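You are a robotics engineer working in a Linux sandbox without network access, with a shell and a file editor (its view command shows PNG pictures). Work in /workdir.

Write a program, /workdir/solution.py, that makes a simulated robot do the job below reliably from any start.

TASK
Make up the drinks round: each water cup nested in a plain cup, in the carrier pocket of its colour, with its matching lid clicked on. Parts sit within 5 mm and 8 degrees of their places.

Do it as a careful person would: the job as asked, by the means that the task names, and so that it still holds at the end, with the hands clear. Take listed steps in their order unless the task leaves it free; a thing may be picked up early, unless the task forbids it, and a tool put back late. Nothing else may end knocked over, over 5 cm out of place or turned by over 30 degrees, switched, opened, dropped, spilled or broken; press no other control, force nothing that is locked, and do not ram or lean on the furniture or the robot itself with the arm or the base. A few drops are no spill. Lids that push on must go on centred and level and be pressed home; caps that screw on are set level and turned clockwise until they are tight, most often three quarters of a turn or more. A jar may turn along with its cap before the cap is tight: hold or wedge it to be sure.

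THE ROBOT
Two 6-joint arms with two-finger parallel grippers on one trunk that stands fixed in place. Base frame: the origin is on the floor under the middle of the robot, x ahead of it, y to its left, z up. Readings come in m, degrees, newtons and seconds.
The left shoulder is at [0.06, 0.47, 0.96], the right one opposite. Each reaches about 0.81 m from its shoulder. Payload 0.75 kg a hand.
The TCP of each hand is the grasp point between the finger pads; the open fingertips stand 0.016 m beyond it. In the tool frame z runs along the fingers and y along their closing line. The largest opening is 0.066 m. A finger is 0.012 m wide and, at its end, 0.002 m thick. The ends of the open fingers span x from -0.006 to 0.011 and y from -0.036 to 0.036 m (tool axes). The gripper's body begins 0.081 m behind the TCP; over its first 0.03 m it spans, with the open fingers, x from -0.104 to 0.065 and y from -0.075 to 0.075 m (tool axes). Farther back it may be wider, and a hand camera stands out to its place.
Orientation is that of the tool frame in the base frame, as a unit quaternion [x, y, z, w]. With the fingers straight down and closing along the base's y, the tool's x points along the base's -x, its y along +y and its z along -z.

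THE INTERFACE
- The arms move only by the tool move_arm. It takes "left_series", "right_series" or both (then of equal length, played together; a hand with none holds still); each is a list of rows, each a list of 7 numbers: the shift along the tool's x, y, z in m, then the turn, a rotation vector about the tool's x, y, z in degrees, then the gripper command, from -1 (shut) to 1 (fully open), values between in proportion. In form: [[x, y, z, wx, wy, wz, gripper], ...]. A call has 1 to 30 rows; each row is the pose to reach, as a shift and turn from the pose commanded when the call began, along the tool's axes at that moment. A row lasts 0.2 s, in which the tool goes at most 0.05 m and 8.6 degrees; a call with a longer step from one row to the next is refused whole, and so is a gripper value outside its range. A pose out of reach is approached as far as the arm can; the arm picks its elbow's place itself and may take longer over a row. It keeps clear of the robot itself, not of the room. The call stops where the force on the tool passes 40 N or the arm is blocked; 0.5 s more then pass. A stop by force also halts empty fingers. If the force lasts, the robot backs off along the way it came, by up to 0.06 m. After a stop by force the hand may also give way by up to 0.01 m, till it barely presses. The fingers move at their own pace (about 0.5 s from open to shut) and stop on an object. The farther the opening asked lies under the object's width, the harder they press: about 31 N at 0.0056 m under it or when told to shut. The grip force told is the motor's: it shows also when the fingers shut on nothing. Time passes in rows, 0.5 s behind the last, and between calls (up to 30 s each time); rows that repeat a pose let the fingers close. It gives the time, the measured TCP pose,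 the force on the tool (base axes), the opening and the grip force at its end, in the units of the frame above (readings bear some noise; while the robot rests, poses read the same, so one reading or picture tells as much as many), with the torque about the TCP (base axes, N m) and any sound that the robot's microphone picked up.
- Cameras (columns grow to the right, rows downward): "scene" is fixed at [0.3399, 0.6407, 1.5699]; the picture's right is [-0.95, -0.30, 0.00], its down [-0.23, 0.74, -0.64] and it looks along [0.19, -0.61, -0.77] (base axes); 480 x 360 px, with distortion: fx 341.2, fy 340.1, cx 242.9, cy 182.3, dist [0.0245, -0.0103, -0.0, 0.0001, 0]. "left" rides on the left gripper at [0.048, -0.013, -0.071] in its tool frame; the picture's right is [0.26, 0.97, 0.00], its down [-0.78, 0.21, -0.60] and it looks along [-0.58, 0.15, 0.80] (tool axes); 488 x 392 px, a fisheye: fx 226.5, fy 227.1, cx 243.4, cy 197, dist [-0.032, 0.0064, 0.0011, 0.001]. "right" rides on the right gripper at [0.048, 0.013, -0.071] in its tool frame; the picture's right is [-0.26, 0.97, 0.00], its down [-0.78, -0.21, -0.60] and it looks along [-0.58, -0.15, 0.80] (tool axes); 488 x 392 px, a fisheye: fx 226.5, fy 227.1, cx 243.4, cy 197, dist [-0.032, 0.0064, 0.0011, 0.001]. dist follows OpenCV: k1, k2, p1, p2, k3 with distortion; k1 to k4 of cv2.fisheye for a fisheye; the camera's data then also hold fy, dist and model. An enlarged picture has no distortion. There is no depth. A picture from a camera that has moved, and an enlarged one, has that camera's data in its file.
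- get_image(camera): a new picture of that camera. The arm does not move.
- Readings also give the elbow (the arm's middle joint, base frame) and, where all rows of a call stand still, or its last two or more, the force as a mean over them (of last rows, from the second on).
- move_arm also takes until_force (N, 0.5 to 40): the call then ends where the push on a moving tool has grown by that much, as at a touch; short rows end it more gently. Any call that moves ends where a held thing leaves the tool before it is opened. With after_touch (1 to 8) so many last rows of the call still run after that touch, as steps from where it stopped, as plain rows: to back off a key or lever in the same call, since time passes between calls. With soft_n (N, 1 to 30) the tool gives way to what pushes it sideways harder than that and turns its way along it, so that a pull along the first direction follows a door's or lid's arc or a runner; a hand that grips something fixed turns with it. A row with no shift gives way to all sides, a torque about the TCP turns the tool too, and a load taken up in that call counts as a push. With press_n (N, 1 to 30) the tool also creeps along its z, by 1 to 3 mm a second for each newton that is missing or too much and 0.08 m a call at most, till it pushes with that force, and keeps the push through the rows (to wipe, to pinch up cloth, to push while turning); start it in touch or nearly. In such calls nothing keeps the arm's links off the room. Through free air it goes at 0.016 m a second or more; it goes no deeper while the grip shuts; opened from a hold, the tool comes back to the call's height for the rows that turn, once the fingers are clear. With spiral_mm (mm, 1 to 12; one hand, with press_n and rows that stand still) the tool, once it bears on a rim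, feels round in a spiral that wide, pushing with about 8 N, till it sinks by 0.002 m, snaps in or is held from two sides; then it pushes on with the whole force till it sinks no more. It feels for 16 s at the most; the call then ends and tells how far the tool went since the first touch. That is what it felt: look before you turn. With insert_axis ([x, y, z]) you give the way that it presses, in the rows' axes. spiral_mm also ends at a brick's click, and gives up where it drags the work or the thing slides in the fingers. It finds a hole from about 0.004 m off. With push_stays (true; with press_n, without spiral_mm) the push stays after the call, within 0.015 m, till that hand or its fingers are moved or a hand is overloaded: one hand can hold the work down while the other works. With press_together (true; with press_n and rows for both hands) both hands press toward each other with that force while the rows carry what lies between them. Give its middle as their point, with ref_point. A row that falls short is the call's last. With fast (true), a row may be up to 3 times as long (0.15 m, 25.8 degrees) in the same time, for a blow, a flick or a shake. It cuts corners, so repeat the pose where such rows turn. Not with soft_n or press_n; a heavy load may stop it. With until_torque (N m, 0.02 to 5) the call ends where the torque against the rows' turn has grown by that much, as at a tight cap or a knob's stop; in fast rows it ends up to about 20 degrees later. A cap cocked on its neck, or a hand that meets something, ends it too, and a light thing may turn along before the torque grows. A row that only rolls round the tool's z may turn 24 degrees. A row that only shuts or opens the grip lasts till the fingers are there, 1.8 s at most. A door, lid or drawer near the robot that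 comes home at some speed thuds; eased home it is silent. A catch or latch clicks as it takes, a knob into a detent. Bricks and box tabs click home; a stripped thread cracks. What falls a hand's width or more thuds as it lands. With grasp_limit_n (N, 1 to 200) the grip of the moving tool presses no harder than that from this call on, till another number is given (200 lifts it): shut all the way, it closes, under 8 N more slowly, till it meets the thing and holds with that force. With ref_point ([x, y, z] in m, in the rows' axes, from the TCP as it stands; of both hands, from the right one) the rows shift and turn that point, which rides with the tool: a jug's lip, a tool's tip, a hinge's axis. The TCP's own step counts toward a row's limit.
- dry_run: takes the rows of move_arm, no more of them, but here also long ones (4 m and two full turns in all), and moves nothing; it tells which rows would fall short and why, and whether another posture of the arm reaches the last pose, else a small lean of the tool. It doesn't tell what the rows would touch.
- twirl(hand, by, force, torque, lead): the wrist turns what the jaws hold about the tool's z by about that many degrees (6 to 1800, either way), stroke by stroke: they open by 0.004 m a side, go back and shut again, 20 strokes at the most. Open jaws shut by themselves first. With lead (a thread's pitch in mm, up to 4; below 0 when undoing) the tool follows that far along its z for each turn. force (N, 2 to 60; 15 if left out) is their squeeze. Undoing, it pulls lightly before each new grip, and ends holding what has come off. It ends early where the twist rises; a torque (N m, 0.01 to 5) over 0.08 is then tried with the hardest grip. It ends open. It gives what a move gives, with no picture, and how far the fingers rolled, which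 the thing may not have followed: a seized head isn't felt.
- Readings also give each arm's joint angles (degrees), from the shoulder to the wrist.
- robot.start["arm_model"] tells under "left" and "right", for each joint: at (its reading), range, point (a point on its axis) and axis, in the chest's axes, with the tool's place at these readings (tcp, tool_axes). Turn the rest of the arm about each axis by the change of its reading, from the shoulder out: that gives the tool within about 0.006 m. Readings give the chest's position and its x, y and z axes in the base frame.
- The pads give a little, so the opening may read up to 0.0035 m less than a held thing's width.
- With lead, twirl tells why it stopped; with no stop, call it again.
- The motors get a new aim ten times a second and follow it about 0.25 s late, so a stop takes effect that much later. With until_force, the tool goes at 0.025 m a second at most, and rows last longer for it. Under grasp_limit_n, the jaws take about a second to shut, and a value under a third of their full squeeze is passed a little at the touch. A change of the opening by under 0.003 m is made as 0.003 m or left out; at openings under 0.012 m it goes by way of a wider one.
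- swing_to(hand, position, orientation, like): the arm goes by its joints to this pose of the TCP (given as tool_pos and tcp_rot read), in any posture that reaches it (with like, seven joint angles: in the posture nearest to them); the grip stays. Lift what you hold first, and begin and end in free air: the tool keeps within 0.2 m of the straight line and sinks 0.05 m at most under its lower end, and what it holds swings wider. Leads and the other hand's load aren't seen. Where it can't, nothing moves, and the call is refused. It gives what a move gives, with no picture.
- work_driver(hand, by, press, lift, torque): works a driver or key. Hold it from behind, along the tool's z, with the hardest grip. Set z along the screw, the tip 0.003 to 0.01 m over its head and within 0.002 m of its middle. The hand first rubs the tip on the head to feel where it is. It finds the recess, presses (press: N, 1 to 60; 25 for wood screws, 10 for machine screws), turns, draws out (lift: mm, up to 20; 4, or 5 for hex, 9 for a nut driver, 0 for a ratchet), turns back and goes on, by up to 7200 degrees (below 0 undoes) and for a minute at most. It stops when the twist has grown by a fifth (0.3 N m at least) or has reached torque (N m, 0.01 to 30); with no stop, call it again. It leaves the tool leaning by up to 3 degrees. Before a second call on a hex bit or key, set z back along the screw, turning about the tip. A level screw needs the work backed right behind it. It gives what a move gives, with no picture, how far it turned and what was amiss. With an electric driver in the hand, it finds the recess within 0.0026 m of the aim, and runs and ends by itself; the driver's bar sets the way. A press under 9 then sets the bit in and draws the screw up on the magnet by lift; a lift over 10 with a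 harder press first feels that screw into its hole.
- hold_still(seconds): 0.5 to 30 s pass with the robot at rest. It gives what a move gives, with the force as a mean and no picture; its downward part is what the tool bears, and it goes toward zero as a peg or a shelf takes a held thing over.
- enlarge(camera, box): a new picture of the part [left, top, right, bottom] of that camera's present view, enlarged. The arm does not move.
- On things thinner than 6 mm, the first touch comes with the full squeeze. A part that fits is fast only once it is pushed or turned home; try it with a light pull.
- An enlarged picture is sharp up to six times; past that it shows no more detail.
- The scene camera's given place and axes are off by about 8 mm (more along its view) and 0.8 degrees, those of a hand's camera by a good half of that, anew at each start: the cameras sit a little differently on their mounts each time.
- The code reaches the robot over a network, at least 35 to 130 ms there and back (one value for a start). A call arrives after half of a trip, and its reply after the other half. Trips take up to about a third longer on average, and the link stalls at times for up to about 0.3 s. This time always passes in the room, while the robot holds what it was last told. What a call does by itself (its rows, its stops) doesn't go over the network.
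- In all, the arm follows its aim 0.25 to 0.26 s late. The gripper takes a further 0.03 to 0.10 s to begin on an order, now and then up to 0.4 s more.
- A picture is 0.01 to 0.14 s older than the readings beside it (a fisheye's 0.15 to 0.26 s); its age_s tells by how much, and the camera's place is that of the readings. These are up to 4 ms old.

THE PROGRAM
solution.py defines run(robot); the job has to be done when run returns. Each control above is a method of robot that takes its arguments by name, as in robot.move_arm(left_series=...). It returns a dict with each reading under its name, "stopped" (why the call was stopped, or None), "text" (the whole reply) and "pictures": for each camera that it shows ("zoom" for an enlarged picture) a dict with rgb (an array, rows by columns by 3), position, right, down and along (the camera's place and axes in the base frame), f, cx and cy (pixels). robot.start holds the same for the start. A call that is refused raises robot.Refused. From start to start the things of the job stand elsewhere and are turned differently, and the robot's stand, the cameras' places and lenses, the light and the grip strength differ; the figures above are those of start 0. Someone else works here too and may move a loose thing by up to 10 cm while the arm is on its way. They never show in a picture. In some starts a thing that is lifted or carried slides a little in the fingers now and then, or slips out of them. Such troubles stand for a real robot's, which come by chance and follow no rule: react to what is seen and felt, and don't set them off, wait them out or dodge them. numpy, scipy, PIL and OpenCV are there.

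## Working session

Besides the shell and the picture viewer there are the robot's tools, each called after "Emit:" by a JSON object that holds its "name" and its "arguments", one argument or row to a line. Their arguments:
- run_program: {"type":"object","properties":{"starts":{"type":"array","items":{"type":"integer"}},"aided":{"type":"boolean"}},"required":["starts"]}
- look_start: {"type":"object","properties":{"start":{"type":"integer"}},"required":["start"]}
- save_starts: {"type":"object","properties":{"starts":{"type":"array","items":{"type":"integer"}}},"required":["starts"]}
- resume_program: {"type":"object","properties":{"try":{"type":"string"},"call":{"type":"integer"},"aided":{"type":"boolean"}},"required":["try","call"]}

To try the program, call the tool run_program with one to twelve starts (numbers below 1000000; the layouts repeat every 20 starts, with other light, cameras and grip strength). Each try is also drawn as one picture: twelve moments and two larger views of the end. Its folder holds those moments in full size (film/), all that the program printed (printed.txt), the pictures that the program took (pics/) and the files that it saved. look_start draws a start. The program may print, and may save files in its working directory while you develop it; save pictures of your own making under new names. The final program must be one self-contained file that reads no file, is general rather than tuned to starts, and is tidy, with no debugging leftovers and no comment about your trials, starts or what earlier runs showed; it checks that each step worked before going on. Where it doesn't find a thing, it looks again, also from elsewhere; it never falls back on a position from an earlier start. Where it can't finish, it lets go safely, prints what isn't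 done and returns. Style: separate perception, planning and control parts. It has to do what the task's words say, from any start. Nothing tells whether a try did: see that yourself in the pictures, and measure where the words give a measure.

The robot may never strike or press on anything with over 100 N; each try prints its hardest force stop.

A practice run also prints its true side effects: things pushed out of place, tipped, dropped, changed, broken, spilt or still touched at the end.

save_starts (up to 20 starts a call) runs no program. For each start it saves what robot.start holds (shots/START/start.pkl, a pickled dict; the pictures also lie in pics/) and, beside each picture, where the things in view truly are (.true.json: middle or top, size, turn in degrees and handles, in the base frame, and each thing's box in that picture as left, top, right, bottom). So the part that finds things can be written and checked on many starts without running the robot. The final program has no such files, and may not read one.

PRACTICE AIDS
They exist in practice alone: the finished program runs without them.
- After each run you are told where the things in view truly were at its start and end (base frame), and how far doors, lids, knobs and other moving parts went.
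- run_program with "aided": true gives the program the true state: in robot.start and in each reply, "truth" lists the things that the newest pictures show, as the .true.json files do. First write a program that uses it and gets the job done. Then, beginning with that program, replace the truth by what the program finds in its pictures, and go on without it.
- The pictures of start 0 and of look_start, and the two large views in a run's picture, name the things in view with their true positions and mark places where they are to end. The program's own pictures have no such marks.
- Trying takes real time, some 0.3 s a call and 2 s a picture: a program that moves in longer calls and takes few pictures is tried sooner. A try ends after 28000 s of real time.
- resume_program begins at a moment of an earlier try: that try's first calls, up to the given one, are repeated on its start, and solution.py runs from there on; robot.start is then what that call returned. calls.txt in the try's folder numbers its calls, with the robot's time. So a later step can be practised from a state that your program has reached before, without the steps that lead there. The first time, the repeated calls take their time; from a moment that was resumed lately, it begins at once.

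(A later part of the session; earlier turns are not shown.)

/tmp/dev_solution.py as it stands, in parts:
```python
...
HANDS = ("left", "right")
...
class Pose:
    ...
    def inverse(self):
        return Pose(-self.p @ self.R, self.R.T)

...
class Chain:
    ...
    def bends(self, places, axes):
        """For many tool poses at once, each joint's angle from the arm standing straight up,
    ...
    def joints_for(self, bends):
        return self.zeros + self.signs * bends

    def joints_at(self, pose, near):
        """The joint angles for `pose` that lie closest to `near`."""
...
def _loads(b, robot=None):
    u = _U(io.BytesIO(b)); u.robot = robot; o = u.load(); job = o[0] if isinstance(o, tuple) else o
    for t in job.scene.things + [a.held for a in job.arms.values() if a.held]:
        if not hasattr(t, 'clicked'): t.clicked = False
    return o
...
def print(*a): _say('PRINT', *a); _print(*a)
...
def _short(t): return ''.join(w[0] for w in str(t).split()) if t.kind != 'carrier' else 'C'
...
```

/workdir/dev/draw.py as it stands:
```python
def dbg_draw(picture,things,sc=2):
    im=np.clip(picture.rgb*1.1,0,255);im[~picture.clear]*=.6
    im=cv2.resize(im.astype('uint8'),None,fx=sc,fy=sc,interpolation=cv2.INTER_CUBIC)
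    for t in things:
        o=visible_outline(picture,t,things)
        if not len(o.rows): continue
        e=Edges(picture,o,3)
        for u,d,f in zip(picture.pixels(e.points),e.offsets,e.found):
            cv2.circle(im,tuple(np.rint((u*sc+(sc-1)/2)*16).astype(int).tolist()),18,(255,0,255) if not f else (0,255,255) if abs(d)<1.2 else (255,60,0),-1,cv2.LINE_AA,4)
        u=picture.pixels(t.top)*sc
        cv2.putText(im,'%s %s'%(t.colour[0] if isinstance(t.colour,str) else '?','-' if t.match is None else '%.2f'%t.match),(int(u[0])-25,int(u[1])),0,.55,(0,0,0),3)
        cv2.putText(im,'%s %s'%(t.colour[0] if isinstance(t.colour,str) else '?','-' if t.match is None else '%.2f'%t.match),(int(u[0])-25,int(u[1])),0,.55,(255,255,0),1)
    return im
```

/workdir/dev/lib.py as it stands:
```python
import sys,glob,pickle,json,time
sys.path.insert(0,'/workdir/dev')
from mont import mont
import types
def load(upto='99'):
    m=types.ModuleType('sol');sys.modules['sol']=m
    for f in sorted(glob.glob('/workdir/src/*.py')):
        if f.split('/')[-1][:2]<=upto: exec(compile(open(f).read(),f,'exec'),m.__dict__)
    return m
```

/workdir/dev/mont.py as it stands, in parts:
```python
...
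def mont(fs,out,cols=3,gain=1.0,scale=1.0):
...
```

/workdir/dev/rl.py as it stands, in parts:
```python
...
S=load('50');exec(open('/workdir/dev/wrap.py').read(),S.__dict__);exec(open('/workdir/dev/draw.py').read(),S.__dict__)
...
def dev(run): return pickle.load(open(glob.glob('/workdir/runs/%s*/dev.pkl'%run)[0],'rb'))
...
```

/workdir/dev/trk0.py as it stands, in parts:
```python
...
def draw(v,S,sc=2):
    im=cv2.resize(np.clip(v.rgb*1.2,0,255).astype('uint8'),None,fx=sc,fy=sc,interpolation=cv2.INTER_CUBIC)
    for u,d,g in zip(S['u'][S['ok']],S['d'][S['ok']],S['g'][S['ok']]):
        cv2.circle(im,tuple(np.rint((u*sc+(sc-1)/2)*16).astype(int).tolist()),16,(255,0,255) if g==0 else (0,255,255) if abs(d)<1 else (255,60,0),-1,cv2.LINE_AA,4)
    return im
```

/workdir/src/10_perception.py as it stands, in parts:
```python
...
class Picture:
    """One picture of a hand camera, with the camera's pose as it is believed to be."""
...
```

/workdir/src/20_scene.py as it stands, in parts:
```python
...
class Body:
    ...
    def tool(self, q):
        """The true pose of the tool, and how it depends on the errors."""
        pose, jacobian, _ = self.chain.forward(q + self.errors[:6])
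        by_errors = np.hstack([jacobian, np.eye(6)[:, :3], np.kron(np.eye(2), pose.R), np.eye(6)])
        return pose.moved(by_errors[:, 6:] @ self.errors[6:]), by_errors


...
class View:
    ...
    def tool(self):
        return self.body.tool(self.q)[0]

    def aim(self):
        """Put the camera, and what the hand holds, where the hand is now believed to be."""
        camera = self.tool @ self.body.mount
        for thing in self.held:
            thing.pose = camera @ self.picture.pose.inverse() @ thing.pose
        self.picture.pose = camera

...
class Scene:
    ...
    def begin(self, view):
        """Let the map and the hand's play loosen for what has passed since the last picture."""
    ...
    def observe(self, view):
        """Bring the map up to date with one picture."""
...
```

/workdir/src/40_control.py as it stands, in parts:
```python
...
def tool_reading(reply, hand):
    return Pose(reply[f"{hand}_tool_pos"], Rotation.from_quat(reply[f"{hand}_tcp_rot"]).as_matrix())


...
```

```bash
cd /workdir && cat src/30_planning.py src/40_control.py
```

```text
# ======================================================================================
# Planning: which hand takes which part, by which grip, and where it sets it down
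# ======================================================================================

TILTS, TURNS = np.arange(0, 57, 4) * DEG, np.arange(0, 360, 6) * DEG
VIEWING_HEIGHT = 1.0
RELAY_COST, SKEW_COST = 8.0, 60.0  # of setting a part down on the way, and of a lid left askew
# Points of the left hand that could meet a neighbour: its camera's underside and its body.
HAND_POINTS = np.array(
    [[x, y, z] for x, z in ((0.058, -0.063), (0.066, -0.08)) for y in np.linspace(-0.031, 0.002, 4)]
    + [[x, y, z] for x, z in ((0.037, -0.081), (0.045, -0.11)) for y in np.arange(-3, 4) * 0.025])
FINGER_POINTS = np.vstack([np.linspace(TIP_FRONT, FINGER_KNEE, 4, endpoint=False),
                           TIP_BACK, FINGER_HEEL, FINGER_ROOT[:3]])


def open_width(thing):
    """How far the fingers stand open on their way to and from a part."""
    return 0.059 if thing.kind == "lid" else OPENING


def closing(thing):
    """The opening asked for, and the force allowed, to hold a part.  A plain cup is so soft that
    it is held by the opening alone: a set force would dent it."""
    if thing.kind == "lid":
        return 0.04, 10.0
    return (0.055, 10.0) if thing.colour == "white" else (0.047, 9.0)


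def grip_on(thing, tilt):
    """The tool's pose in the part's frame, for a grip across a cup's rim or a lid's boss."""
    if thing.kind == "lid":
        pad, height = np.array([0.0055, 0, 0.0105]) + tilt * np.array([0.0025, 0, 0.002]), 0.0125
    else:
        pad, height = np.array([0.0045, 0, 0.001 if thing.colour == "white" else 0.0065]), 0.061
    axes = tool_axes(0, tilt)
    return Pose(height * UP - axes @ pad, axes)


def release_height(cup, grip):
    """The height over its seat to which a cup is lowered.  A full cup jumps if it drops into the
    plain one, so it is set down firmly, as far as the fingertips stay off the rim below."""
    if cup.colour == "white":
        return 0.0
    tips = min((grip @ on_finger(TIP_FRONT, side, cup.width))[2] for side in (-1, 1))
    return max(CUP_HEIGHT - SEAT_HEIGHTS[1] + 0.001 - tips, -0.0015)


def distance_to(thing, points):
    """How far the points are from a thing, taken as a column that stands on the tray."""
    local = thing.pose.inverse() @ points
    if thing.kind == "carrier":
        beside = np.abs(local[..., :2]).max(-1) - CARRIER_HALF
    else:
        beside = np.hypot(local[..., 0], local[..., 1]) - LID_RADIUS
    return np.maximum(beside, local[..., 2] - thing.height)


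@dataclass
class Pick:
    hand: str
    thing: Thing
    grip: Pose  # the tool in the part's frame
    pocket: int
    cost: float
    origin: Pose | None = None  # where the part stood when the fingers shut on it


@dataclass
class Placing:
    spot: Pose | None  # where on the tray the part is set down; None for its seat in the carrier
    spin: float  # by how much the part is turned there


class Planner:
    """Rates a part's grips, laid out by tilt and by turn about the part, at places of the map."""

    def __init__(self, scene, thing, pocket):
        self.scene, self.thing = scene, thing
        self.seat = scene.seat(pocket, len(scene.stacks[pocket]))
        self.pocket, self.grips = pocket, [grip_on(thing, tilt) for tilt in TILTS]
        self.skew_costs = np.where((TURNS > 0) & (thing.kind == "lid"), SKEW_COST, 0.0)
        self.arrivals = {hand: self.onward(self.rate(hand, self.seat), self.skew_costs)
                         for hand in HANDS}

    def rate(self, hand, pose, grips=None):
        """The cost of each grip with the part at `pose`.  Measured `grips` get more leeway."""
        chain, leeway, grips = self.scene.bodies[hand].chain, grips is not None, grips or self.grips
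        spins = np.array([pose.spun(angle).R for angle in TURNS])
        axes = np.array([spins @ grip.R for grip in grips])
        places = np.array([spins @ grip.p for grip in grips]) + pose.p
        tilt = np.arccos(np.clip(-axes[..., 2, 2], -1, 1))
        cost = ((tilt - 16 * DEG) / (22 * DEG)) ** 2
        lifts = (0, carrying_height(self.scene) - pose.p[2])
        bends = np.array([chain.bends(places + lift * UP, axes) for lift in lifts])
        _, _, elbow, roll, bend, spin = np.moveaxis(bends, -1, 0) / DEG
        joints = chain.joints_for(bends)
        room = np.minimum(joints - chain.limits[:, 0], chain.limits[:, 1] - joints).min(-1)
        # A wrist that straightens on the way up must not be bent sideways, or it flips over.
        flips = (bend[0] * bend[1] < 0) & (np.abs(bend * np.sin(roll * DEG)) > 3 + leeway)
        fits = ((elbow > 19 - 5 * leeway) & (room > (2.5 - 1.5 * leeway) * DEG) & ~flips
                & (np.abs(roll) < np.where(bend > 10, 70, 35) + 10 * leeway) & (np.abs(spin) < 150))
        strain = ((np.maximum(55 - elbow, 0) / 20) ** 3 + (roll / 45) ** 2 + (spin / 130) ** 2
                  + np.exp(-(bend / 12) ** 2) + 10 * np.exp(-np.abs(room) / (3 * DEG)))
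        cost = cost + np.where(fits, strain, np.inf).mean(0)
        gap = self.clearance(hand, places, axes, pose)
        crowding = (np.maximum(0.016 - gap, 0) / 0.006) ** 2
        return np.where(gap > 0.005 - 0.003 * leeway, cost + crowding, np.inf)

    def clearance(self, hand, places, axes, pose):
        fingers = [on_finger(FINGER_POINTS, side, open_width(self.thing)) for side in (-1, 1)]
        points = np.vstack([HAND_POINTS * [1, 1 if hand == "left" else -1, 1], *fingers])
        points = places[..., None, :] + points @ axes.swapaxes(-1, -2)
        gap = points[..., :len(HAND_POINTS), 2].min(-1) - TRAY_Z - 0.003
        for other in self.scene.things:
            apart = np.linalg.norm((other.pose.p - pose.p)[:2])
            if other is self.scene.carrier or (other is not self.thing and 0.04 < apart < 0.19):
                gap = np.minimum(gap, distance_to(other, points).min(-1))
        return gap

    @staticmethod
    def onward(costs, spin_costs):
        """For each grip, the least cost of setting the part down, over all spins of the part."""
        spun = [np.roll(costs, -k, axis=1) + extra for k, extra in enumerate(spin_costs)]
        return np.min(spun, axis=0)

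    def spots(self):
        """Free places on the tray, each with the cost of finishing from there for each spin."""
        scene = self.scene
        known = np.vstack([scene.footing, (scene.carrier.pose @ (0.06 * CORNERS))[:, :2]])
        sides = ConvexHull(known).equations
        others = [other for other in scene.things if other is not self.thing]
        for x in np.arange(known[:, 0].min(), known[:, 0].max(), 0.025):
            for y in np.arange(known[:, 1].min(), known[:, 1].max(), 0.025):
                spot = standing((x, y))
                if (sides @ [x, y, 1]).max() > 0.005 or np.linalg.norm(spot.p - self.seat.p) > 0.33:
                    continue
                gap = min(distance_to(other, spot.p) for other in others) - LID_RADIUS
                if gap > 0.012:
                    rates = {hand: self.rate(hand, spot) for hand in HANDS}
                    finish = [min((np.roll(rates[hand], -k, axis=1) + self.arrivals[hand]).min()
                                  for hand in HANDS) for k in range(len(TURNS))]
                    yield spot, rates, np.array(finish) + RELAY_COST + 0.02 / gap

    def allows(self, hand, grip):
        """Whether the hand can take the part by this grip where the part now stands."""
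        return np.isfinite(self.rate(hand, self.thing.pose, [grip])[0, 0])

    def pick(self, relay):
        """The best way to take the part, straight to its seat or else by way of a free spot."""
        after = dict(self.arrivals)
        for _, rates, finish in self.spots() if relay else []:
            for hand in HANDS:
                after[hand] = np.minimum(after[hand], self.onward(rates[hand], finish))
        totals = np.array([self.rate(hand, self.thing.pose) + after[hand] for hand in HANDS])
        hand, tilt, spin = np.unravel_index(totals.argmin(), totals.shape)
        grip = Pose([0, 0, 0]).spun(TURNS[spin]) @ self.grips[tilt]
        return Pick(HANDS[hand], self.thing, grip, self.pocket, totals.min())

    def placing(self, hand, grip):
        """The best place for the part as it is now held; None if the hand can reach none."""
        costs = self.rate(hand, self.seat, [grip])[0] + self.skew_costs
        options = [(costs.min(), Placing(None, TURNS[costs.argmin()]))]
        for spot, _, finish in self.spots() if costs.min() > 2 * RELAY_COST else []:
            costs = self.rate(hand, spot, [grip])[0] + np.minimum(finish, 2 * SKEW_COST)
            options.append((costs.min(), Placing(spot, TURNS[costs.argmin()])))
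        cost, placing = min(options, key=lambda option: option[0])
        return placing if np.isfinite(cost) else None


def carrying_height(scene):
    """The height at which the foot of a carried part clears everything else."""
    return max([TRAY_Z + CUP_HEIGHT] + [thing.top[2] for thing in scene.things]) + 0.024


def next_pick(scene, pockets):
    """The next transfer.  Far pockets come first, since the hand reaches over the near ones."""
    def remoteness(pocket):
        return min(np.linalg.norm(scene.seat(pocket, 0).p - body.chain.shoulder)
                   for body in scene.bodies.values())

    picks, best = [], None
    for pocket in sorted(pockets, key=remoteness, reverse=True):
        planners = [Planner(scene, thing, pocket) for thing in scene.loose
                    if str(thing) == str(scene.next_part(pocket))]
        for relay in (False, True):
            picks += [planner.pick(relay) for planner in planners]
            best = min(picks, key=lambda pick: pick.cost, default=None)
            if best and best.cost < (4 if relay else 1.6) * RELAY_COST:
                return best
    return best if best and np.isfinite(best.cost) else None


def viewpoint(chain, place):
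    """A tool pose, high over the tray, whose camera has `place` in the clear part of its view."""
    offset = np.asarray(place)[:2] - chain.shoulder[:2]
    reach = np.clip(np.linalg.norm(offset) - 0.09, 0.25, 0.56)
    tilt = np.interp(reach, (0.44, 0.56), (8 * DEG, 24 * DEG))
    x, y = chain.shoulder[:2] + reach * unit(offset)
    return Pose([x, y, VIEWING_HEIGHT], tool_axes(bearing(offset), tilt))


def parking(chain, tilt):
    """A tool pose that is out of the other arm's way."""
    azimuth = -math.copysign(15 * DEG, chain.shoulder[1])
    place = chain.shoulder + turn(UP * azimuth) @ [0.23 + 0.2 * math.sin(tilt), 0, 0.08]
    return Pose(place, tool_axes(azimuth, tilt))


# ======================================================================================
# Control: moving a soft arm to true poses, and working its fingers and camera
# ======================================================================================

ROW_TIME, ROW_SHIFT, ROW_TURN = 0.2, 0.048, 8.3 * DEG
MOST_ROWS, MOST_TURN = 30, 150 * DEG  # of one call
FREE_SPEED, LOADED_SPEED, FINE_SPEED = 0.2, 0.13, 0.04
STIFFNESS = np.array([0.75, 4.0, 3.5, 0.6, 1.5, 0.4]) / DEG  # of the joints, in N m per radian


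class Setback(Exception):
    """A step did not work out, and the job has to go on from a fresh look."""


def tool_reading(reply, hand):
    return Pose(reply[f"{hand}_tool_pos"], Rotation.from_quat(reply[f"{hand}_tcp_rot"]).as_matrix())


class Arm:
    """One arm.  It steers the frame of the part that it holds, or is about to take."""

    def __init__(self, robot, hand, body):
        self.robot, self.hand, self.body, self.chain = robot, hand, body, body.chain
        self.grip = Pose([0, 0, 0])  # the tool in the steered frame
        self.held = None
        self.clicks = 0  # how many it has heard
        self.fingers = OPENING  # the opening asked for
        self.command = tool_reading(robot.start, hand)  # the pose last asked for
        self.in_step = False  # whether that pose is known exactly
        self.lag_errors = np.zeros((2, 6))
        self.read(robot.start)

    def read(self, reply):
        self.reply, self.opening = reply, reply[f"{self.hand}_opening"]
        angles = np.radians(reply[f"{self.hand}_joint angles"])[self.chain.used]
        self.q = self.chain.joints_at(tool_reading(reply, self.hand), angles)
        self.listen(reply)

    def listen(self, reply):
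        self.clicks += any(sound in str(reply.get("heard")) for sound in ("snap", "click"))

    @property
    def gripping(self):
        return self.opening > self.fingers + 0.002 or self.reply[f"{self.hand}_finger_force"] > 0.45

    # ---- where the arm is, and where its joints have to go

    def frame_at(self, q):
        return self.body.tool(q)[0] @ self.grip.inverse()

    @property
    def frame(self):
        return self.frame_at(self.q)

    def posture(self, goal, near, yaw_slack=2 * DEG, roll_slack=8 * DEG):
        """Joint angles near `near` that put the frame at `goal`.  The slacks tell how freely the
        frame's yaw may differ, and how freely the forearm may roll."""
        weight = 1 / np.r_[[0.0001] * 3, 0.05 * DEG, 0.05 * DEG, yaw_slack]
        q, pull = near.copy(), np.diag(1 / np.r_[[30 * DEG] * 3, roll_slack, [30 * DEG] * 2])
        for _ in range(12):
            tool, by_errors = self.body.tool(q)
            frame, jacobian = tool @ self.grip.inverse(), by_errors[:, :6]
            jacobian[:3] += np.cross(jacobian[3:].T, frame.p - tool.p).T
            wanted = np.r_[frame.twist_to(goal) * weight, pull @ (near - q)]
            rows = np.vstack([jacobian * weight[:, None], pull])
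            step = np.linalg.lstsq(rows, wanted, rcond=None)[0]
            largest = np.abs(step).max()
            q += step * min(1, 8 * DEG / max(largest, 1e-9))
            q[2] = max(q[2], self.chain.zeros[2] + 8 * DEG)
            if largest < 0.02 * DEG:
                break
        return q

    def path_to(self, end, speed):
        """One posture a row, easing the frame round the shoulder to the posture `end`."""
        first, last = self.frame, self.frame_at(end)
        offsets = np.array([first.p, last.p]) - self.chain.shoulder
        polar = np.array([[math.hypot(x, y), math.atan2(y, x), z] for x, y, z in offsets])
        count = math.ceil(max(np.linalg.norm(last.p - first.p) / (speed * ROW_TIME),
                              np.abs(end - self.q).max() / (6 * DEG), 1e-3))
        ramp = min(count, 3)
        shares = np.convolve(np.ones(count), np.ones(ramp)).cumsum() / (count * ramp)
        path = []
        for share in shares[:-1]:
            radius, angle, height = polar[0] + share * (polar[1] - polar[0])
            guess = self.q + share * (end - self.q)
            axes = self.frame_at(guess).R
            if self.held:
                upright = first.R[:, 2] + share * (last.R[:, 2] - first.R[:, 2])
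                axes = turn(np.cross(axes[:, 2], upright)) @ axes
            place = self.chain.shoulder + [*turned(radius, 0, angle), height]
            path.append(self.posture(Pose(place, axes), guess, 90 * DEG))
        return path + [end]

    def lag(self, q, senses):
        """How far from its command friction and weight leave each joint, after it has turned
        forward (1) or back (-1).  A command half way between the two (0) holds it still."""
        tool, _, joints = self.chain.forward(q)
        masses = np.array([joints[2], joints[4], tool.p]) - self.chain.shoulder
        load = np.linalg.norm(masses[:, :2], axis=1) @ [0.4, 0.4, 0.2]
        forward, back = self.lag_errors + DEG * np.array([
            [-0.2, 1.37 * load - 0.24, 0.03, -0.25, -0.3, -0.25],
            [0.2, 4.8 * load + 0.59, 0.93, 0.25, 0.25, 0.25]])
        return (forward + back + senses * (forward - back)) / 2

    # ---- moving

    def resync(self):
        """Make the robot's command known, by asking for the pose at which the tool is."""
        tool = self.chain.forward(self.q)[0]
        self.read(self.robot.swing_to(
            hand=self.hand, position=tool.p.tolist(),
            orientation=Rotation.from_matrix(tool.R).as_quat().tolist(),
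            like=list(self.reply[f"{self.hand}_joint angles"])))
        self.command, self.in_step = tool, True

    def send(self, poses, **options):
        """Command these poses in turn, with rows put in where a step would be too long."""
        steps = [self.command]
        for pose in poses:
            before, twist = steps[-1], steps[-1].twist_to(pose)
            shift, angle = np.linalg.norm(twist.reshape(2, 3), axis=1)
            count = 1 + int(max(shift / ROW_SHIFT, angle / ROW_TURN))
            steps += [before.moved(twist * (k + 1) / count) for k in range(count)]
        steps.pop(0)
        while steps:
            rows, origin, twist = [], self.command, np.zeros(6)
            while steps and len(rows) < MOST_ROWS and np.linalg.norm(twist[3:]) < MOST_TURN:
                self.command = steps.pop(0)
                twist = origin.twist_to(self.command)
                rows.append(np.r_[twist[:3] @ origin.R, twist[3:] @ origin.R / DEG,
                                  2 * self.fingers / OPENING - 1].tolist())
            self.read(self.robot.move_arm(**{f"{self.hand}_series": rows}, **options))
            fell_short = next((key for key in self.reply if "out of reach" in key), None)
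            trouble = self.reply["stopped"] or fell_short
            if trouble:
                self.command, self.in_step = tool_reading(self.reply, self.hand), False
                if fell_short:
                    self.resync()
                raise Setback(f"the {self.hand} arm was stopped: {trouble}")

    def follow(self, path):
        """Take the joints through the postures of `path`, leading each by its lag."""
        track = np.array([self.q, *path])
        senses, mark, turning = np.zeros((len(path), 6)), self.q.copy(), np.zeros(6)
        for k, q in enumerate(path):
            moved = np.abs(q - mark) > 0.06 * DEG
            turning[moved], mark[moved] = np.sign(q - mark)[moved], q[moved]
            senses[k] = turning
        # The first row only takes up the slack, and the last two let the arm come to rest.
        senses = [senses[min(1, len(path) - 1)], *senses]
        commands = [q - self.lag(q, sense) for q, sense in zip(track, senses)]
        self.send([self.chain.forward(q)[0] for q in commands + commands[-1:] * 2])
        miss = np.clip(self.q - path[-1], -0.5 * DEG, 0.5 * DEG) * self.in_step
        rolls = math.sin(self.q[4]) ** 2  # with a straight wrist, one roll stands in for the other
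        self.lag_errors += 0.35 * miss * [1, 1, 1, rolls, 1, rolls] * [turning > 0, turning < 0]

    def travel(self, goal):
        """Go a long way, through free air."""
        if not self.in_step:
            self.resync()
        tool = goal @ self.grip
        near = self.chain.joints_for(self.chain.bends(tool.p, tool.R))
        if np.isnan(near).any():
            raise Setback(f"the {self.hand} arm cannot reach that far")
        speed = LOADED_SPEED if self.held else FREE_SPEED
        self.follow(self.path_to(self.posture(goal, near), speed))

    def reach(self, goal, speed=FINE_SPEED):
        """Go a short way, in a straight line.  The forearm follows small turns poorly while the
        wrist is straight, so a correction is left to the other joints."""
        correcting = np.linalg.norm(goal.p - self.frame.p) < 0.006
        end = self.posture(goal, self.q, roll_slack=(0.25 if correcting else 8) * DEG)
        self.follow(self.path_to(end, speed))

    def miss(self, goal):
        """How far the frame is from `goal`: across, in height, and in lean."""
        twist = self.frame.twist_to(goal)
        return np.array([np.linalg.norm(twist[:2]), abs(twist[2]), np.linalg.norm(twist[3:5])])

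    def settle(self, goal, tolerance):
        """Go to `goal`, and correct by the joints' readings till the frame is that near it."""
        if self.posture(goal, self.q)[2] < self.chain.zeros[2] + 14 * DEG:
            raise Setback(f"the {self.hand} arm would be stretched too far")
        learnt = self.lag_errors.copy()
        for attempt in range(5):
            before = self.frame.p
            self.reach(goal)
            if (self.miss(goal) < tolerance).all():
                return
            place = self.frame.p
            if attempt and place[2] > goal.p[2] + 0.005 and np.linalg.norm(place - before) < 0.001:
                self.lag_errors = learnt
                raise Setback(f"something is in the way of the {self.hand} hand")

    def lower(self, goal):
        """Go the last few millimetres down to `goal`, or till the held part rests on something."""
        learnt = self.lag_errors.copy()
        for _ in range(3):
            self.reach(goal, FINE_SPEED / 3)
            if self.frame.p[2] < goal.p[2] + 0.0015:
                break
        self.lag_errors = learnt

    def rise(self, height):
        frame = self.frame
        if frame.p[2] < height - 0.005:
            self.reach(Pose([*frame.p[:2], height], frame.R), LOADED_SPEED / 2)

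    def push(self, q, force):
        """Press straight down at the frame, by commanding the soft joints past the posture `q`."""
        lever = self.frame_at(q).p - self.body.tool(q)[0].p
        torques = -force * np.r_[UP, np.cross(lever, UP)] @ self.chain.forward(q)[1]
        command = q - self.lag(q, np.array([0, 1, 0, 0, 0, 0])) + torques / STIFFNESS
        pose = self.chain.forward(command)[0]
        self.send([self.command.moved(self.command.twist_to(pose) / 2)] + [pose] * 3)

    def set_fingers(self, opening, force=10.0):
        """Open or shut the fingers, with the joints held still."""
        self.fingers = opening
        still = self.chain.forward(self.q - self.lag(self.q, 0))[0]
        try:
            self.send([still] * 8, grasp_limit_n=force)
        except Setback:
            # A soft cup that flexes under the closing fingers can pass for one that has left them.
            if "left the tool" not in str(self.reply["stopped"]):
                raise
            self.command = still

    def release(self, opening):
        """Open the fingers.  A tip that is caught inside a rim keeps them shut or pushes the hand
        aside; then they grip again, and are lifted out a little before the next try."""
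        shut = self.fingers
        for _ in range(3):
            before = self.frame
            self.set_fingers(opening)
            aside = (self.frame.p - before.p) @ (before @ self.grip).R[:, 1]
            if self.opening > opening - 0.003 and abs(aside) < 0.002:
                return
            self.set_fingers(shut)
            self.reach(before.shifted(0.003 * UP))
        raise Setback(f"the fingers do not come free of the {self.held}")

    # ---- seeing

    def view(self):
        """A new picture, with the camera and the held part placed as they are believed to be."""
        reply = self.robot.get_image(camera=self.hand)
        self.listen(reply)
        picture = Picture(reply["pictures"][self.hand])
        if self.body.mount is None:
            nominal = tool_reading(self.reply, self.hand).inverse() @ picture.pose
            mount, match = fit_mount(picture, nominal, self.opening)
            if match < CERTAIN:
                raise Setback(f"the {self.hand} fingers do not show clearly")
            self.body.mount = mount
        view = View(picture, self.body, self.q, [])
        view.aim()
        picture.mask_fingers(view.tool, self.opening)
        if self.held:
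            self.held.pose = self.frame
            view.held.append(self.held)
        return view
```

```bash
cd /workdir && cat runs/039_start67/pics/012_right.json; ls runs/039_start67/pics/*.png | xargs -n1 basename | tr '\n' ' '; cat > dev/sheet.py <<'E'
import sys,cv2,glob,numpy as np
run=sys.argv[1]; ns=sys.argv[2:]
fs=sorted(glob.glob(f'/workdir/runs/{run}/pics/*.png'))
sel=[]
for n in ns:
    if '-' in n:
        a,b=map(int,n.split('-')); sel+=[f for f in fs if a<=int(f.split('/')[-1][:3])<=b]
    else: sel+=[f for f in fs if int(f.split('/')[-1][:3])==int(n)]
ims=[]
for f in sel:
    im=cv2.imread(f); im=cv2.resize(im,(488,392)); im=np.clip(im*(170/np.percentile(im.mean(2),85)),0,255).astype(np.uint8)
    cv2.putText(im,f.split('/')[-1][:-4],(3,18),0,0.6,(0,255,255),2); ims.append(im)
c=3 if len(ims)<=9 else 4
while len(ims)%c: ims.append(ims[0]*0)
m=np.vstack([np.hstack(ims[i:i+c]) for i in range(0,len(ims),c)])
if c==4: m=cv2.resize(m,None,fx=.8,fy=.8,interpolation=cv2.INTER_AREA)
cv2.imwrite('/workdir/pics/m.png',m); print(len(sel))
E
python3 dev/sheet.py 039_start67 6-40
```

```text
{"position": [0.3279, -0.4114, 1.0596], "right": [0.094, 0.9951, 0.0283], "down": [0.6736, -0.0845, 0.7342], "along": [0.7331, -0.0499, -0.6783], "f": 226.5, "cx": 243.4, "cy": 197.0, "fy": 227.1, "dist": [-0.032, 0.0064, 0.0011, 0.001], "model": "fisheye", "age_s": 0.217}000_left.png 000_right.png 000_scene.png 006_left.png 010_right.png 012_right.png 015_right.png 017_right.png 021_left.png 024_left.png 026_left.png 030_right.png 033_right.png 035_right.png 038_right.png 040_right.png 044_left.png 048_right.png 051_right.png 053_right.png 057_right.png 061_right.png 063_right.png 070_right.png 072_right.png 077_right.png 079_right.png 083_right.png 086_right.png 092_right.png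 096_right.png 102_right.png 106_left.png 112_left.png 119_left.png 125_left.png 131_left.png 135_left.png 138_left.png 140_left.png 147_left.png 150_left.png 153_left.png 156_left.png 160_left.png 164_left.png 169_left.png 173_right.png 179_right.png 182_right.png 186_right.png 189_right.png 192_right.png 199_right.png 201_right.png 206_right.png 208_right.png 211_right.png 213_right.png 216_right.png 221_right.png 223_right.png 226_right.png 230_right.png 233_right.png 235_right.png 238_right.png 244_right.png 246_right.png 249_right.png 251_right.png 254_right.png 256_right.png 258_right.png 264_right.png 266_right.png 268_right.png 271_left.png 273_left.png 276_left.png 278_left.png 281_right.png 283_right.png 285_right.png 287_right.png 290_right.png 293_left.png 296_right.png 298_right.png 300_right.png 304_left.png 306_left.png 308_left.png 311_right.png 313_right.png 315_right.png 317_right.png 320_right.png 323_left.png 326_right.png 328_right.png 330_right.png 333_left.png 336_left.png 338_left.png 341_right.png 343_right.png 345_right.png 347_right.png 349_right.png 353_left.png 356_right.png 359_right.png 362_right.png 365_right.png 368_right.png 370_right.png 380_right.png 382_right.png 384_right.png 386_right.png 390_right.png 392_right.png 394_right.png 402_right.png 404_right.png 406_right.png 408_right.png 412_right.png 414_right.png 416_right.png 425_right.png 13
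```

View /workdir/pics/m.png

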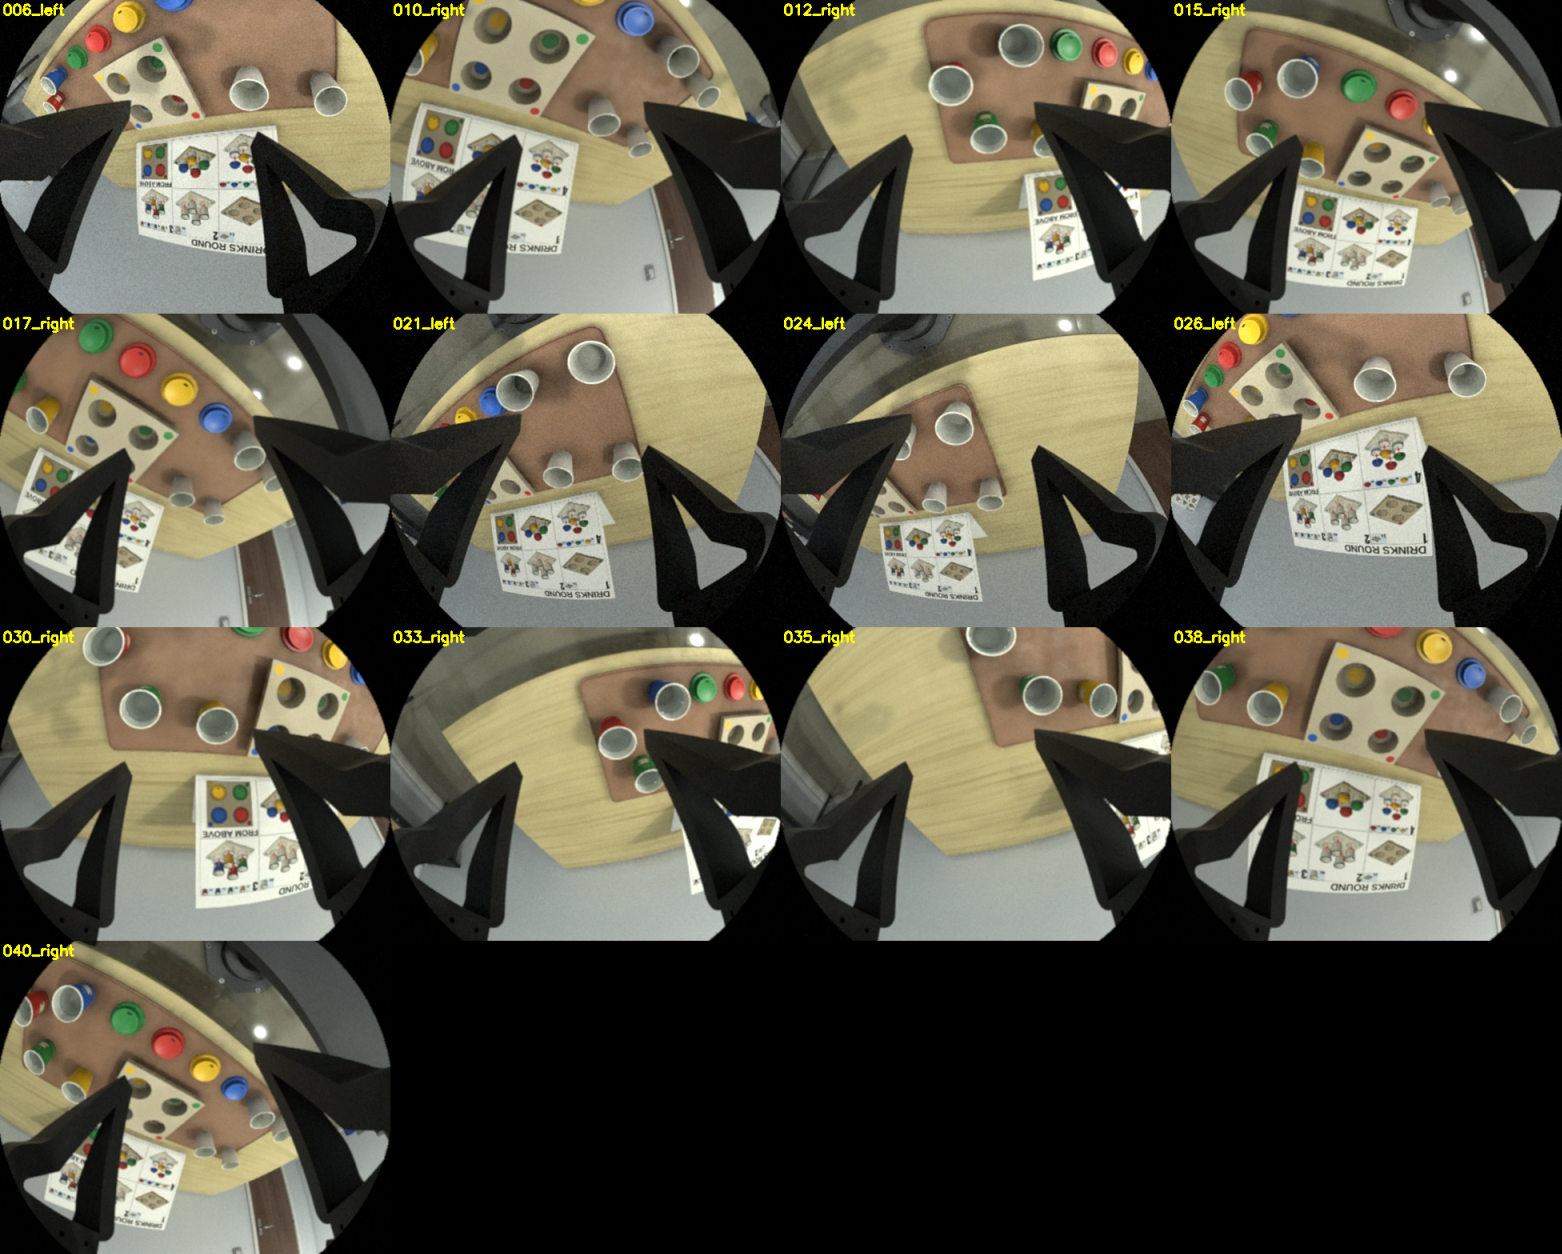

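```bash
cd /workdir && cat dev/rl.py; grep -n "LOOK[0-9] \|LOOK1[0-3] " runs/040_start67/log.txt; sed -n '/^class Thing/,/^def /p' src/00_geometry.py; grep -n "^[A-Z_, ]* = " src/00_geometry.py
```

```text
"""replay looks: rl.py RUN i j k ...  (draws overlays after re-running each look)"""
from lib import *
import copy
S=load('50');exec(open('/workdir/dev/wrap.py').read(),S.__dict__);exec(open('/workdir/dev/draw.py').read(),S.__dict__)
globals().update({k:v for k,v in S.__dict__.items() if k[:2]!='__' and k!='print'})
def dev(run): return pickle.load(open(glob.glob('/workdir/runs/%s*/dev.pkl'%run)[0],'rb'))
class Fake:
    n=0;t=0;truth=None
    def __init__(s,L): s.pic=dict(L['pic']);s.pic['rgb']=cv2.imdecode(s.pic['rgb'],1);s.n=L['n']
    def get_image(s,camera): return {'pictures':{camera:s.pic}}
def replay(L,job=None):
    R=Fake(L);job=job or S._loads(L['state'],R);arm=job.arms[L['hand']];arm.robot=R;views=[];v0=arm.view
    def view(): views.append(v0());return views[-1]
    type(arm).view,keep=(lambda s:view()),type(arm).view
    try: job.look(arm)
    except S.Setback as e: print('SETBACK',e)
    type(arm).view=keep
    return job,views[0]
if __name__=='__main__':
    D=dev(sys.argv[1]);ims=[]
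    for i in map(int,sys.argv[2:]):
        job,v=replay(D['looks'][i]);print(i,S._LOG[-1]);ims.append(dbg_draw(v.picture,job.scene.located+v.held))
    mont(ims,'/workdir/pics/m.png',min(3,len(ims)) if len(ims)!=4 else 2,1,1 if len(ims)==1 else .8 if len(ims) in(2,4) else .6)
4:  #5 LOOK0 l t8 [  2.9 -14.    3.4] [-7.7 -1.1  5.4]  C:100 pc:98 pc:100 rl:100 yl:95 MISSING 8
7:  #8 LOOK1 r t16 [-14.1  -6.   -1.7] [ 1.   2.7 -0.1]  C:100 pc:94 pc:100 bl:100 MISSING 6
9:  #10 LOOK2 r t20 [-0.4  0.  -3.3] [ 0.1  0.1 -0.2]  rl:100 Nwc:100 Nwc:100 gwc:100 gl:100 MISSING 4
11:  #12 LOOK3 r t24 [2.2 0.3 1.6] [ 0.5 -0.4  0.4]  C:100 rl:100 Nwc:100 rwc:100 gwc:100 gl:100 MISSING 3
13:  #14 LOOK4 r t27 [-0.6  0.8  0.9] [-0.1  0.1 -0.1]  C:100 rl:100 yl:100 pc:86 bl:100 gl:100 ywc:100 MISSING 2
16:  #17 LOOK5 l t34 [ 0.8 -0.5 -1. ] [0. 0. 0.]  pc:86 pc:97 pc:96 Nwc:100 MISSING 2
18:  #19 LOOK6 l t37 [ 0.1 -0.  -0.4] [0.  0.  0.1]  pc:93 pc:97 MISSING 1
20:  #21 LOOK7 l t41 [-1.3  0.   0.5] [-0.2 -0.1  0.1]  C:100 pc:94 pc:98 rl:100 yl:100 MISSING 1
23:  #24 LOOK8 r t47 [ 0.  -1.3 -2.9] [-0.2  0.1  0. ]  C:100 rl:95 rwc:97 gwc:97 ywc:94 MISSING 1
25:  #26 LOOK9 r t51 [1.  0.9 0.8] [-0.2 -0.  -0. ]  bwc:100 rwc:97 gwc:100 gl:99 
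28:  #28 LOOK10 r t56 [-0.3  0.9  1.1] [-0.  -0.2 -0. ]  pc:87 pc:87 pc:99 pc:91 
30:  #30 LOOK11 r t60 [-0.2  0.4 -0.1] [ 0.  -0.2  0. ]  pc:100 pc:75 pc:100 pc:85 
33:  #32 LOOK12 r t62 [ 0.   0.1 -0.2] [ 0.1 -0.   0.1]  pc:82 pc:93 pc:95 
38:  #35 LOOK13 r t68 [-0.1 -0.7 -0.2] [-0.   0.2 -0.1] HELD 0.83 sq0.053 [ 1.1 -0.4 -1.3] [0.1 0.5 0. ] pc:84 pc:88 
class Thing:
    """A cup, a lid or the carrier.  Its frame stands at the middle of its foot; a lid's x axis
    points at its sip hole.  A plain cup is "white"; the carrier has a colour for each pocket."""

    def __init__(self, kind, colour, pose):
        self.kind, self.colour, self.pose = kind, colour, pose
        self.pinch, self.squeeze = np.zeros(3), 0.0  # along which line, and by what share, it gives
        self.slot = None  # where its six numbers lie in the scene's state
        self.match = None  # the share of its outline that the newest picture confirmed
        self.clicked = False  # whether a lid was heard to go home

    def __str__(self):
        if self.kind == "cup":
            return "plain cup" if self.colour == "white" else f"{self.colour} water cup"
        return "carrier" if self.kind == "carrier" else f"{self.colour} lid"

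    @property
    def height(self):
        return {"cup": CUP_HEIGHT, "lid": LID_HEIGHT, "carrier": CARRIER_HEIGHT}[self.kind]

    @property
    def width(self):
        """The size of a part where the fingers take it."""
        return 2 * (RIM_RADIUS + RIM_BEAD if self.kind == "cup" else BOSS_RADIUS)

    @property
    def shape(self):
        return np.eye(3) - self.squeeze * np.outer(self.pinch, self.pinch)

    def local(self, points):
        return (self.pose.inverse() @ points) @ np.linalg.inv(self.shape)

    @property
    def top(self):
        return self.pose @ (UP * self.height)


def part_of_stack(colour, layer, pose=None):
18:DEG = math.pi / 180
19:UP = np.array([0.0, 0.0, 1.0])
20:HANDS = ("left", "right")
21:COLOURS = ("red", "green", "blue", "yellow")
23:TRAY_Z = 0.755
24:CUP_HEIGHT, CUP_FOOT, CUP_MOUTH = 0.062, 0.0223, 0.030  # radii of the wall, low and high
25:RIM_RADIUS, RIM_BEAD = 0.0296, 0.0009
26:LID_HEIGHT, LID_RADIUS, BOSS_RADIUS, SIP_RADIUS = 0.017, 0.0326, 0.0243, 0.0175
27:SKIRT_HEIGHT, FLANGE_HEIGHT, FLANGE_RADIUS = 0.0031, 0.006, 0.0307
28:CARRIER_HEIGHT, CARRIER_HALF = 0.032, 0.094
29:POCKET_OFFSET, POCKET_RADIUS, DOT_OFFSET, DOT_RADIUS = 0.046, 0.029, 0.080, 0.009
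30:CORNERS = np.array([[1.0, 1, 0], [-1, 1, 0], [-1, -1, 0], [1, -1, 0]])
32:LAYERS, SEAT_HEIGHTS = (0, 1, 2), (0.004, 0.013, 0.058)
34:OPENING, PAD_GIVE = 0.066, 0.002  # a held part is that much wider than the opening reads
36:TIP_FRONT, TIP_BACK = np.array([0.0111, 0.0, 0.0150]), np.array([0.0001, -0.0002, 0.0147])
37:FINGER_HEEL, FINGER_KNEE = np.array([-0.0229, 0.0061, -0.05]), np.array([0.0195, 0.0184, -0.03])
38:FINGER_ROOT = np.array([[0.022, 0.018, -0.03], [0.028, 0.03, -0.037], [0.028, 0.044, -0.05],
148:            R = turn(axis * angle)
```

```bash
cd /workdir/dev && sed -n 112,215p ../src/00_geometry.py; cat draw.py
```

```text
        return math.acos(min(1.0, self.R[2, 2]))


def standing(place, yaw=0.0):
    """An upright pose on the tray."""
    return Pose([place[0], place[1], TRAY_Z]).spun(yaw)


class Chain:
    """Kinematics of one arm: waist, shoulder, elbow, forearm roll, wrist bend, tool roll."""

    def __init__(self, start, hand):
        model = start["arm_model"][hand]
        chest = Pose(start["chest position"], np.array(start["chest axes"]).T)
        self.used = [j for j, (low, high) in enumerate(model["range"]) if high > low]
        self.rest = np.radians(model["at"])[self.used]
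        self.limits = np.radians(model["range"])[self.used]
        self.points = chest @ np.array(model["point"])[self.used]
        self.axes = unit(np.array(model["axis"])[self.used] @ chest.R.T)
        axes = Rotation.from_matrix(chest.R @ np.array(model["tool_axes"]).T).as_matrix()
        self.tool = Pose(chest @ model["tcp"], axes)
        self.shoulder, elbow, wrist = self.points[[1, 2, 4]]
        self.upper_arm = np.linalg.norm(elbow - self.shoulder)
        self.forearm = np.linalg.norm(wrist - elbow)
        self.hand_length = np.linalg.norm(self.tool.p - wrist)
        across = self.axes[1] * np.sign(np.cross(UP, wrist - self.shoulder) @ self.axes[1])
        senses = [UP, across, across, wrist - elbow, across, self.tool.R[:, 2]]
        self.signs = np.sign((self.axes * senses).sum(1))
        self.zeros = self.rest - self.signs * self.bends(self.tool.p, self.tool.R)

    def forward(self, q):
        """The tool's pose, its Jacobian and the places of the joints."""
        link, axes, points = Pose([0, 0, 0]), [], []
        for axis, point, angle in zip(self.axes, self.points, q - self.rest):
            axes.append(link.R @ axis)
            points.append(link @ point)
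            R = turn(axis * angle)
            link = link @ Pose(point - R @ point, R)
        tool, axes, points = link @ self.tool, np.array(axes), np.array(points)
        return tool, np.vstack([np.cross(axes, tool.p - points).T, axes.T]), points

    def bends(self, places, axes):
        """For many tool poses at once, each joint's angle from the arm standing straight up,
        with the elbow on top; NaN where a pose is out of reach."""
        x, y, z = np.moveaxis(places - self.hand_length * axes[..., 2] - self.shoulder, -1, 0)
        upper, fore, waist = self.upper_arm, self.forearm, np.arctan2(y, x)
        cosine = (x * x + y * y + z * z - upper ** 2 - fore ** 2) / (2 * upper * fore)
        elbow = np.arccos(np.where(np.abs(cosine) < 1, cosine, np.nan))
        shoulder = (np.arctan2(np.hypot(x, y), z)
                    - np.arctan2(fore * np.sin(elbow), upper + fore * np.cos(elbow)))
        x, y, z = np.moveaxis(axes, (-2, -1), (0, 1))
        x, y = turned(x, y, -waist)
        z, x = turned(z, x, -shoulder - elbow)
        roll = wrap(2 * np.arctan2(y[2], x[2])) / 2
        x, y = turned(x, y, -roll)
        return np.stack([waist, shoulder, elbow, roll,
                         np.arctan2(x[2], z[2]), np.arctan2(y[0], y[1])], -1)

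    def joints_for(self, bends):
        return self.zeros + self.signs * bends

    def joints_at(self, pose, near):
        """The joint angles for `pose` that lie closest to `near`."""
        weight = np.r_[[1 / 0.0001] * 3, [1 / (0.06 * DEG)] * 3]
        q, pull = near.copy(), np.eye(6) / (0.5 * DEG)
        for _ in range(4):
            tool, jacobian, _ = self.forward(q)
            rows = np.vstack([jacobian * weight[:, None], pull])
            q += np.linalg.lstsq(rows, np.r_[tool.twist_to(pose) * weight, pull @ (near - q)],
                                 rcond=None)[0]
        return q


class Thing:
    """A cup, a lid or the carrier.  Its frame stands at the middle of its foot; a lid's x axis
    points at its sip hole.  A plain cup is "white"; the carrier has a colour for each pocket."""

    def __init__(self, kind, colour, pose):
        self.kind, self.colour, self.pose = kind, colour, pose
        self.pinch, self.squeeze = np.zeros(3), 0.0  # along which line, and by what share, it gives
        self.slot = None  # where its six numbers lie in the scene's state
        self.match = None  # the share of its outline that the newest picture confirmed
        self.clicked = False  # whether a lid was heard to go home

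    def __str__(self):
        if self.kind == "cup":
            return "plain cup" if self.colour == "white" else f"{self.colour} water cup"
        return "carrier" if self.kind == "carrier" else f"{self.colour} lid"

    @property
    def height(self):
        return {"cup": CUP_HEIGHT, "lid": LID_HEIGHT, "carrier": CARRIER_HEIGHT}[self.kind]

    @property
    def width(self):
        """The size of a part where the fingers take it."""
        return 2 * (RIM_RADIUS + RIM_BEAD if self.kind == "cup" else BOSS_RADIUS)

    @property
    def shape(self):
        return np.eye(3) - self.squeeze * np.outer(self.pinch, self.pinch)

    def local(self, points):
        return (self.pose.inverse() @ points) @ np.linalg.inv(self.shape)
def dbg_draw(picture,things,sc=2):
    im=np.clip(picture.rgb*1.1,0,255);im[~picture.clear]*=.6
    im=cv2.resize(im.astype('uint8'),None,fx=sc,fy=sc,interpolation=cv2.INTER_CUBIC)
    for t in things:
        o=visible_outline(picture,t,things)
        if not len(o.rows): continue
        e=Edges(picture,o,3)
        for u,d,f in zip(picture.pixels(e.points),e.offsets,e.found):
            cv2.circle(im,tuple(np.rint((u*sc+(sc-1)/2)*16).astype(int).tolist()),18,(255,0,255) if not f else (0,255,255) if abs(d)<1.2 else (255,60,0),-1,cv2.LINE_AA,4)
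        u=picture.pixels(t.top)*sc
        cv2.putText(im,'%s %s'%(t.colour[0] if isinstance(t.colour,str) else '?','-' if t.match is None else '%.2f'%t.match),(int(u[0])-25,int(u[1])),0,.55,(0,0,0),3)
        cv2.putText(im,'%s %s'%(t.colour[0] if isinstance(t.colour,str) else '?','-' if t.match is None else '%.2f'%t.match),(int(u[0])-25,int(u[1])),0,.55,(255,255,0),1)
    return im
```

```bash
cd /workdir/dev && cat > off.py <<'E'
"""offline replay of a final-build run's pictures: off.py RUN TWIN first last [draw...]"""
from rl import *
import json
def pictures(run):
    for f in sorted(glob.glob('/workdir/runs/%s/pics/*.png'%run)):
        n,hand=f.split('/')[-1][:-4].split('_')
        if int(n)==0 or hand=='scene': continue
        d=json.load(open(f[:-3]+'json'));d['rgb']=cv2.imread(f)[...,::-1].copy();yield int(n),hand,d
class F2:
    n=0;t=0;truth=None
    def get_image(s,camera): return {'pictures':{camera:s.pic}}
def fresh_job(twin):
    D=dev(twin);R=F2();job=S._loads(D['looks'][0]['state'],R);nom={}
    for hand in HANDS:
        L=[L for L in D['looks'] if L['hand']==hand][0];j=S._loads(L['state'],R);p=dict(L['pic']);p['rgb']=cv2.imdecode(p['rgb'],1)
        nom[hand]=tool_reading(j.arms[hand].reply,hand).inverse()@Picture(p).pose
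    return job,R,nom
def feed(job,R,nom,hand,d,opening=.066):
    arm=job.arms[hand];arm.robot=R;R.pic=d;tool=Picture(d).pose@nom[hand].inverse()
    arm.q=arm.chain.joints_at(tool,arm.chain.joints_for(arm.chain.bends(tool.p,tool.R)));arm.opening=opening
    arm.reply=dict(arm.reply);arm.reply[hand+'_tool_pos']=tool.p;arm.reply[hand+'_tcp_rot']=Rotation.from_matrix(tool.R).as_quat()
    view=arm.view();job.scene.begin(view);view.aim();job.scene.observe(view);return view
if __name__=='__main__':
    job,R,nom=fresh_job(sys.argv[2]);ims=[]
    for n,hand,d in pictures(sys.argv[1]):
        if int(sys.argv[3])<=n<=int(sys.argv[4]):
            v=feed(job,R,nom,hand,d)
            print(n,hand,' '.join('%s(%.0f,%.0f):%s'%(S._short(t),*(t.pose.p[:2]*1000),'-' if t.match is None else int(100*t.match)) for t in job.scene.things if t.kind=='cup'),job.missing)
            if str(n) in sys.argv[5:]: ims.append(dbg_draw(v.picture,job.scene.located))
    if ims: mont(ims,'/workdir/pics/m.png',min(2,len(ims)),1,1 if len(ims)==1 else .8)
E
python3 off.py 039_start67 040_start67 0 44 12 15
```

```text
6 left pc(557,68):98 pc(584,203):100 ['red water cup', 'green water cup', 'green lid', 'plain cup', 'blue water cup', 'blue lid', 'plain cup', 'yellow water cup']
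10 right pc(560,73):95 pc(588,208):- pc(377,96):99 Nwc(384,213):- ['red water cup', 'green water cup', 'green lid', 'blue water cup', 'plain cup', 'yellow water cup']
12 right pc(561,73):- pc(588,208):- pc(377,96):- Nwc(385,213):- Nwc(364,-351):99 Nwc(413,-451):100 gwc(516,-405):100 ['red water cup', 'blue water cup', 'plain cup', 'yellow water cup']
15 right pc(561,74):- pc(588,209):- pc(377,97):- Nwc(384,214):- pc(365,-351):100 rwc(415,-451):99 gwc(517,-405):100 Nwc(543,-292):- ['blue water cup', 'yellow water cup']
17 right pc(561,74):- pc(588,209):- pc(378,97):89 Nwc(385,214):- pc(365,-351):- rwc(415,-451):- gwc(518,-405):- ywc(544,-292):100 ['blue water cup']
21 left pc(561,74):93 pc(588,209):97 pc(378,97):97 Nwc(385,215):100 pc(365,-351):- rwc(415,-451):- gwc(518,-405):- ywc(544,-292):- ['blue water cup']
24 left pc(561,74):- pc(587,209):91 pc(377,97):- pc(385,215):98 pc(365,-351):- rwc(415,-451):- gwc(518,-405):- ywc(543,-291):- ['blue water cup']
26 left pc(561,74):95 pc(587,209):99 pc(377,97):- pc(385,215):- pc(365,-351):- rwc(415,-451):- gwc(518,-405):- ywc(543,-292):- ['blue water cup']
30 right pc(561,75):- pc(588,210):- pc(378,97):- pc(385,215):- pc(366,-351):- rwc(417,-450):97 gwc(519,-404):100 ywc(545,-291):94 ['blue water cup']
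33 right pc(561,75):- pc(588,209):- pc(378,97):- pc(385,215):- pc(366,-351):95 rwc(416,-451):96 gwc(519,-404):100 ywc(544,-292):- ['blue water cup']
35 right pc(561,75):- pc(588,209):- pc(378,97):- pc(385,215):- pc(366,-351):- rwc(417,-451):100 gwc(519,-404):98 ywc(545,-291):97 ['blue water cup']
38 right pc(561,75):- pc(588,210):- pc(378,97):86 pc(385,215):- pc(366,-351):- rwc(417,-451):- gwc(519,-404):100 ywc(545,-291):92 ['blue water cup']
40 right pc(561,75):- pc(588,210):- pc(378,97):- pc(385,215):- pc(366,-351):95 rwc(418,-450):- gwc(520,-404):99 ywc(545,-291):94 ['blue water cup']
44 left pc(561,75):- pc(588,210):95 pc(378,97):97 pc(385,216):100 pc(366,-351):- rwc(417,-450):- gwc(520,-404):- ywc(545,-291):- ['blue water cup']
```

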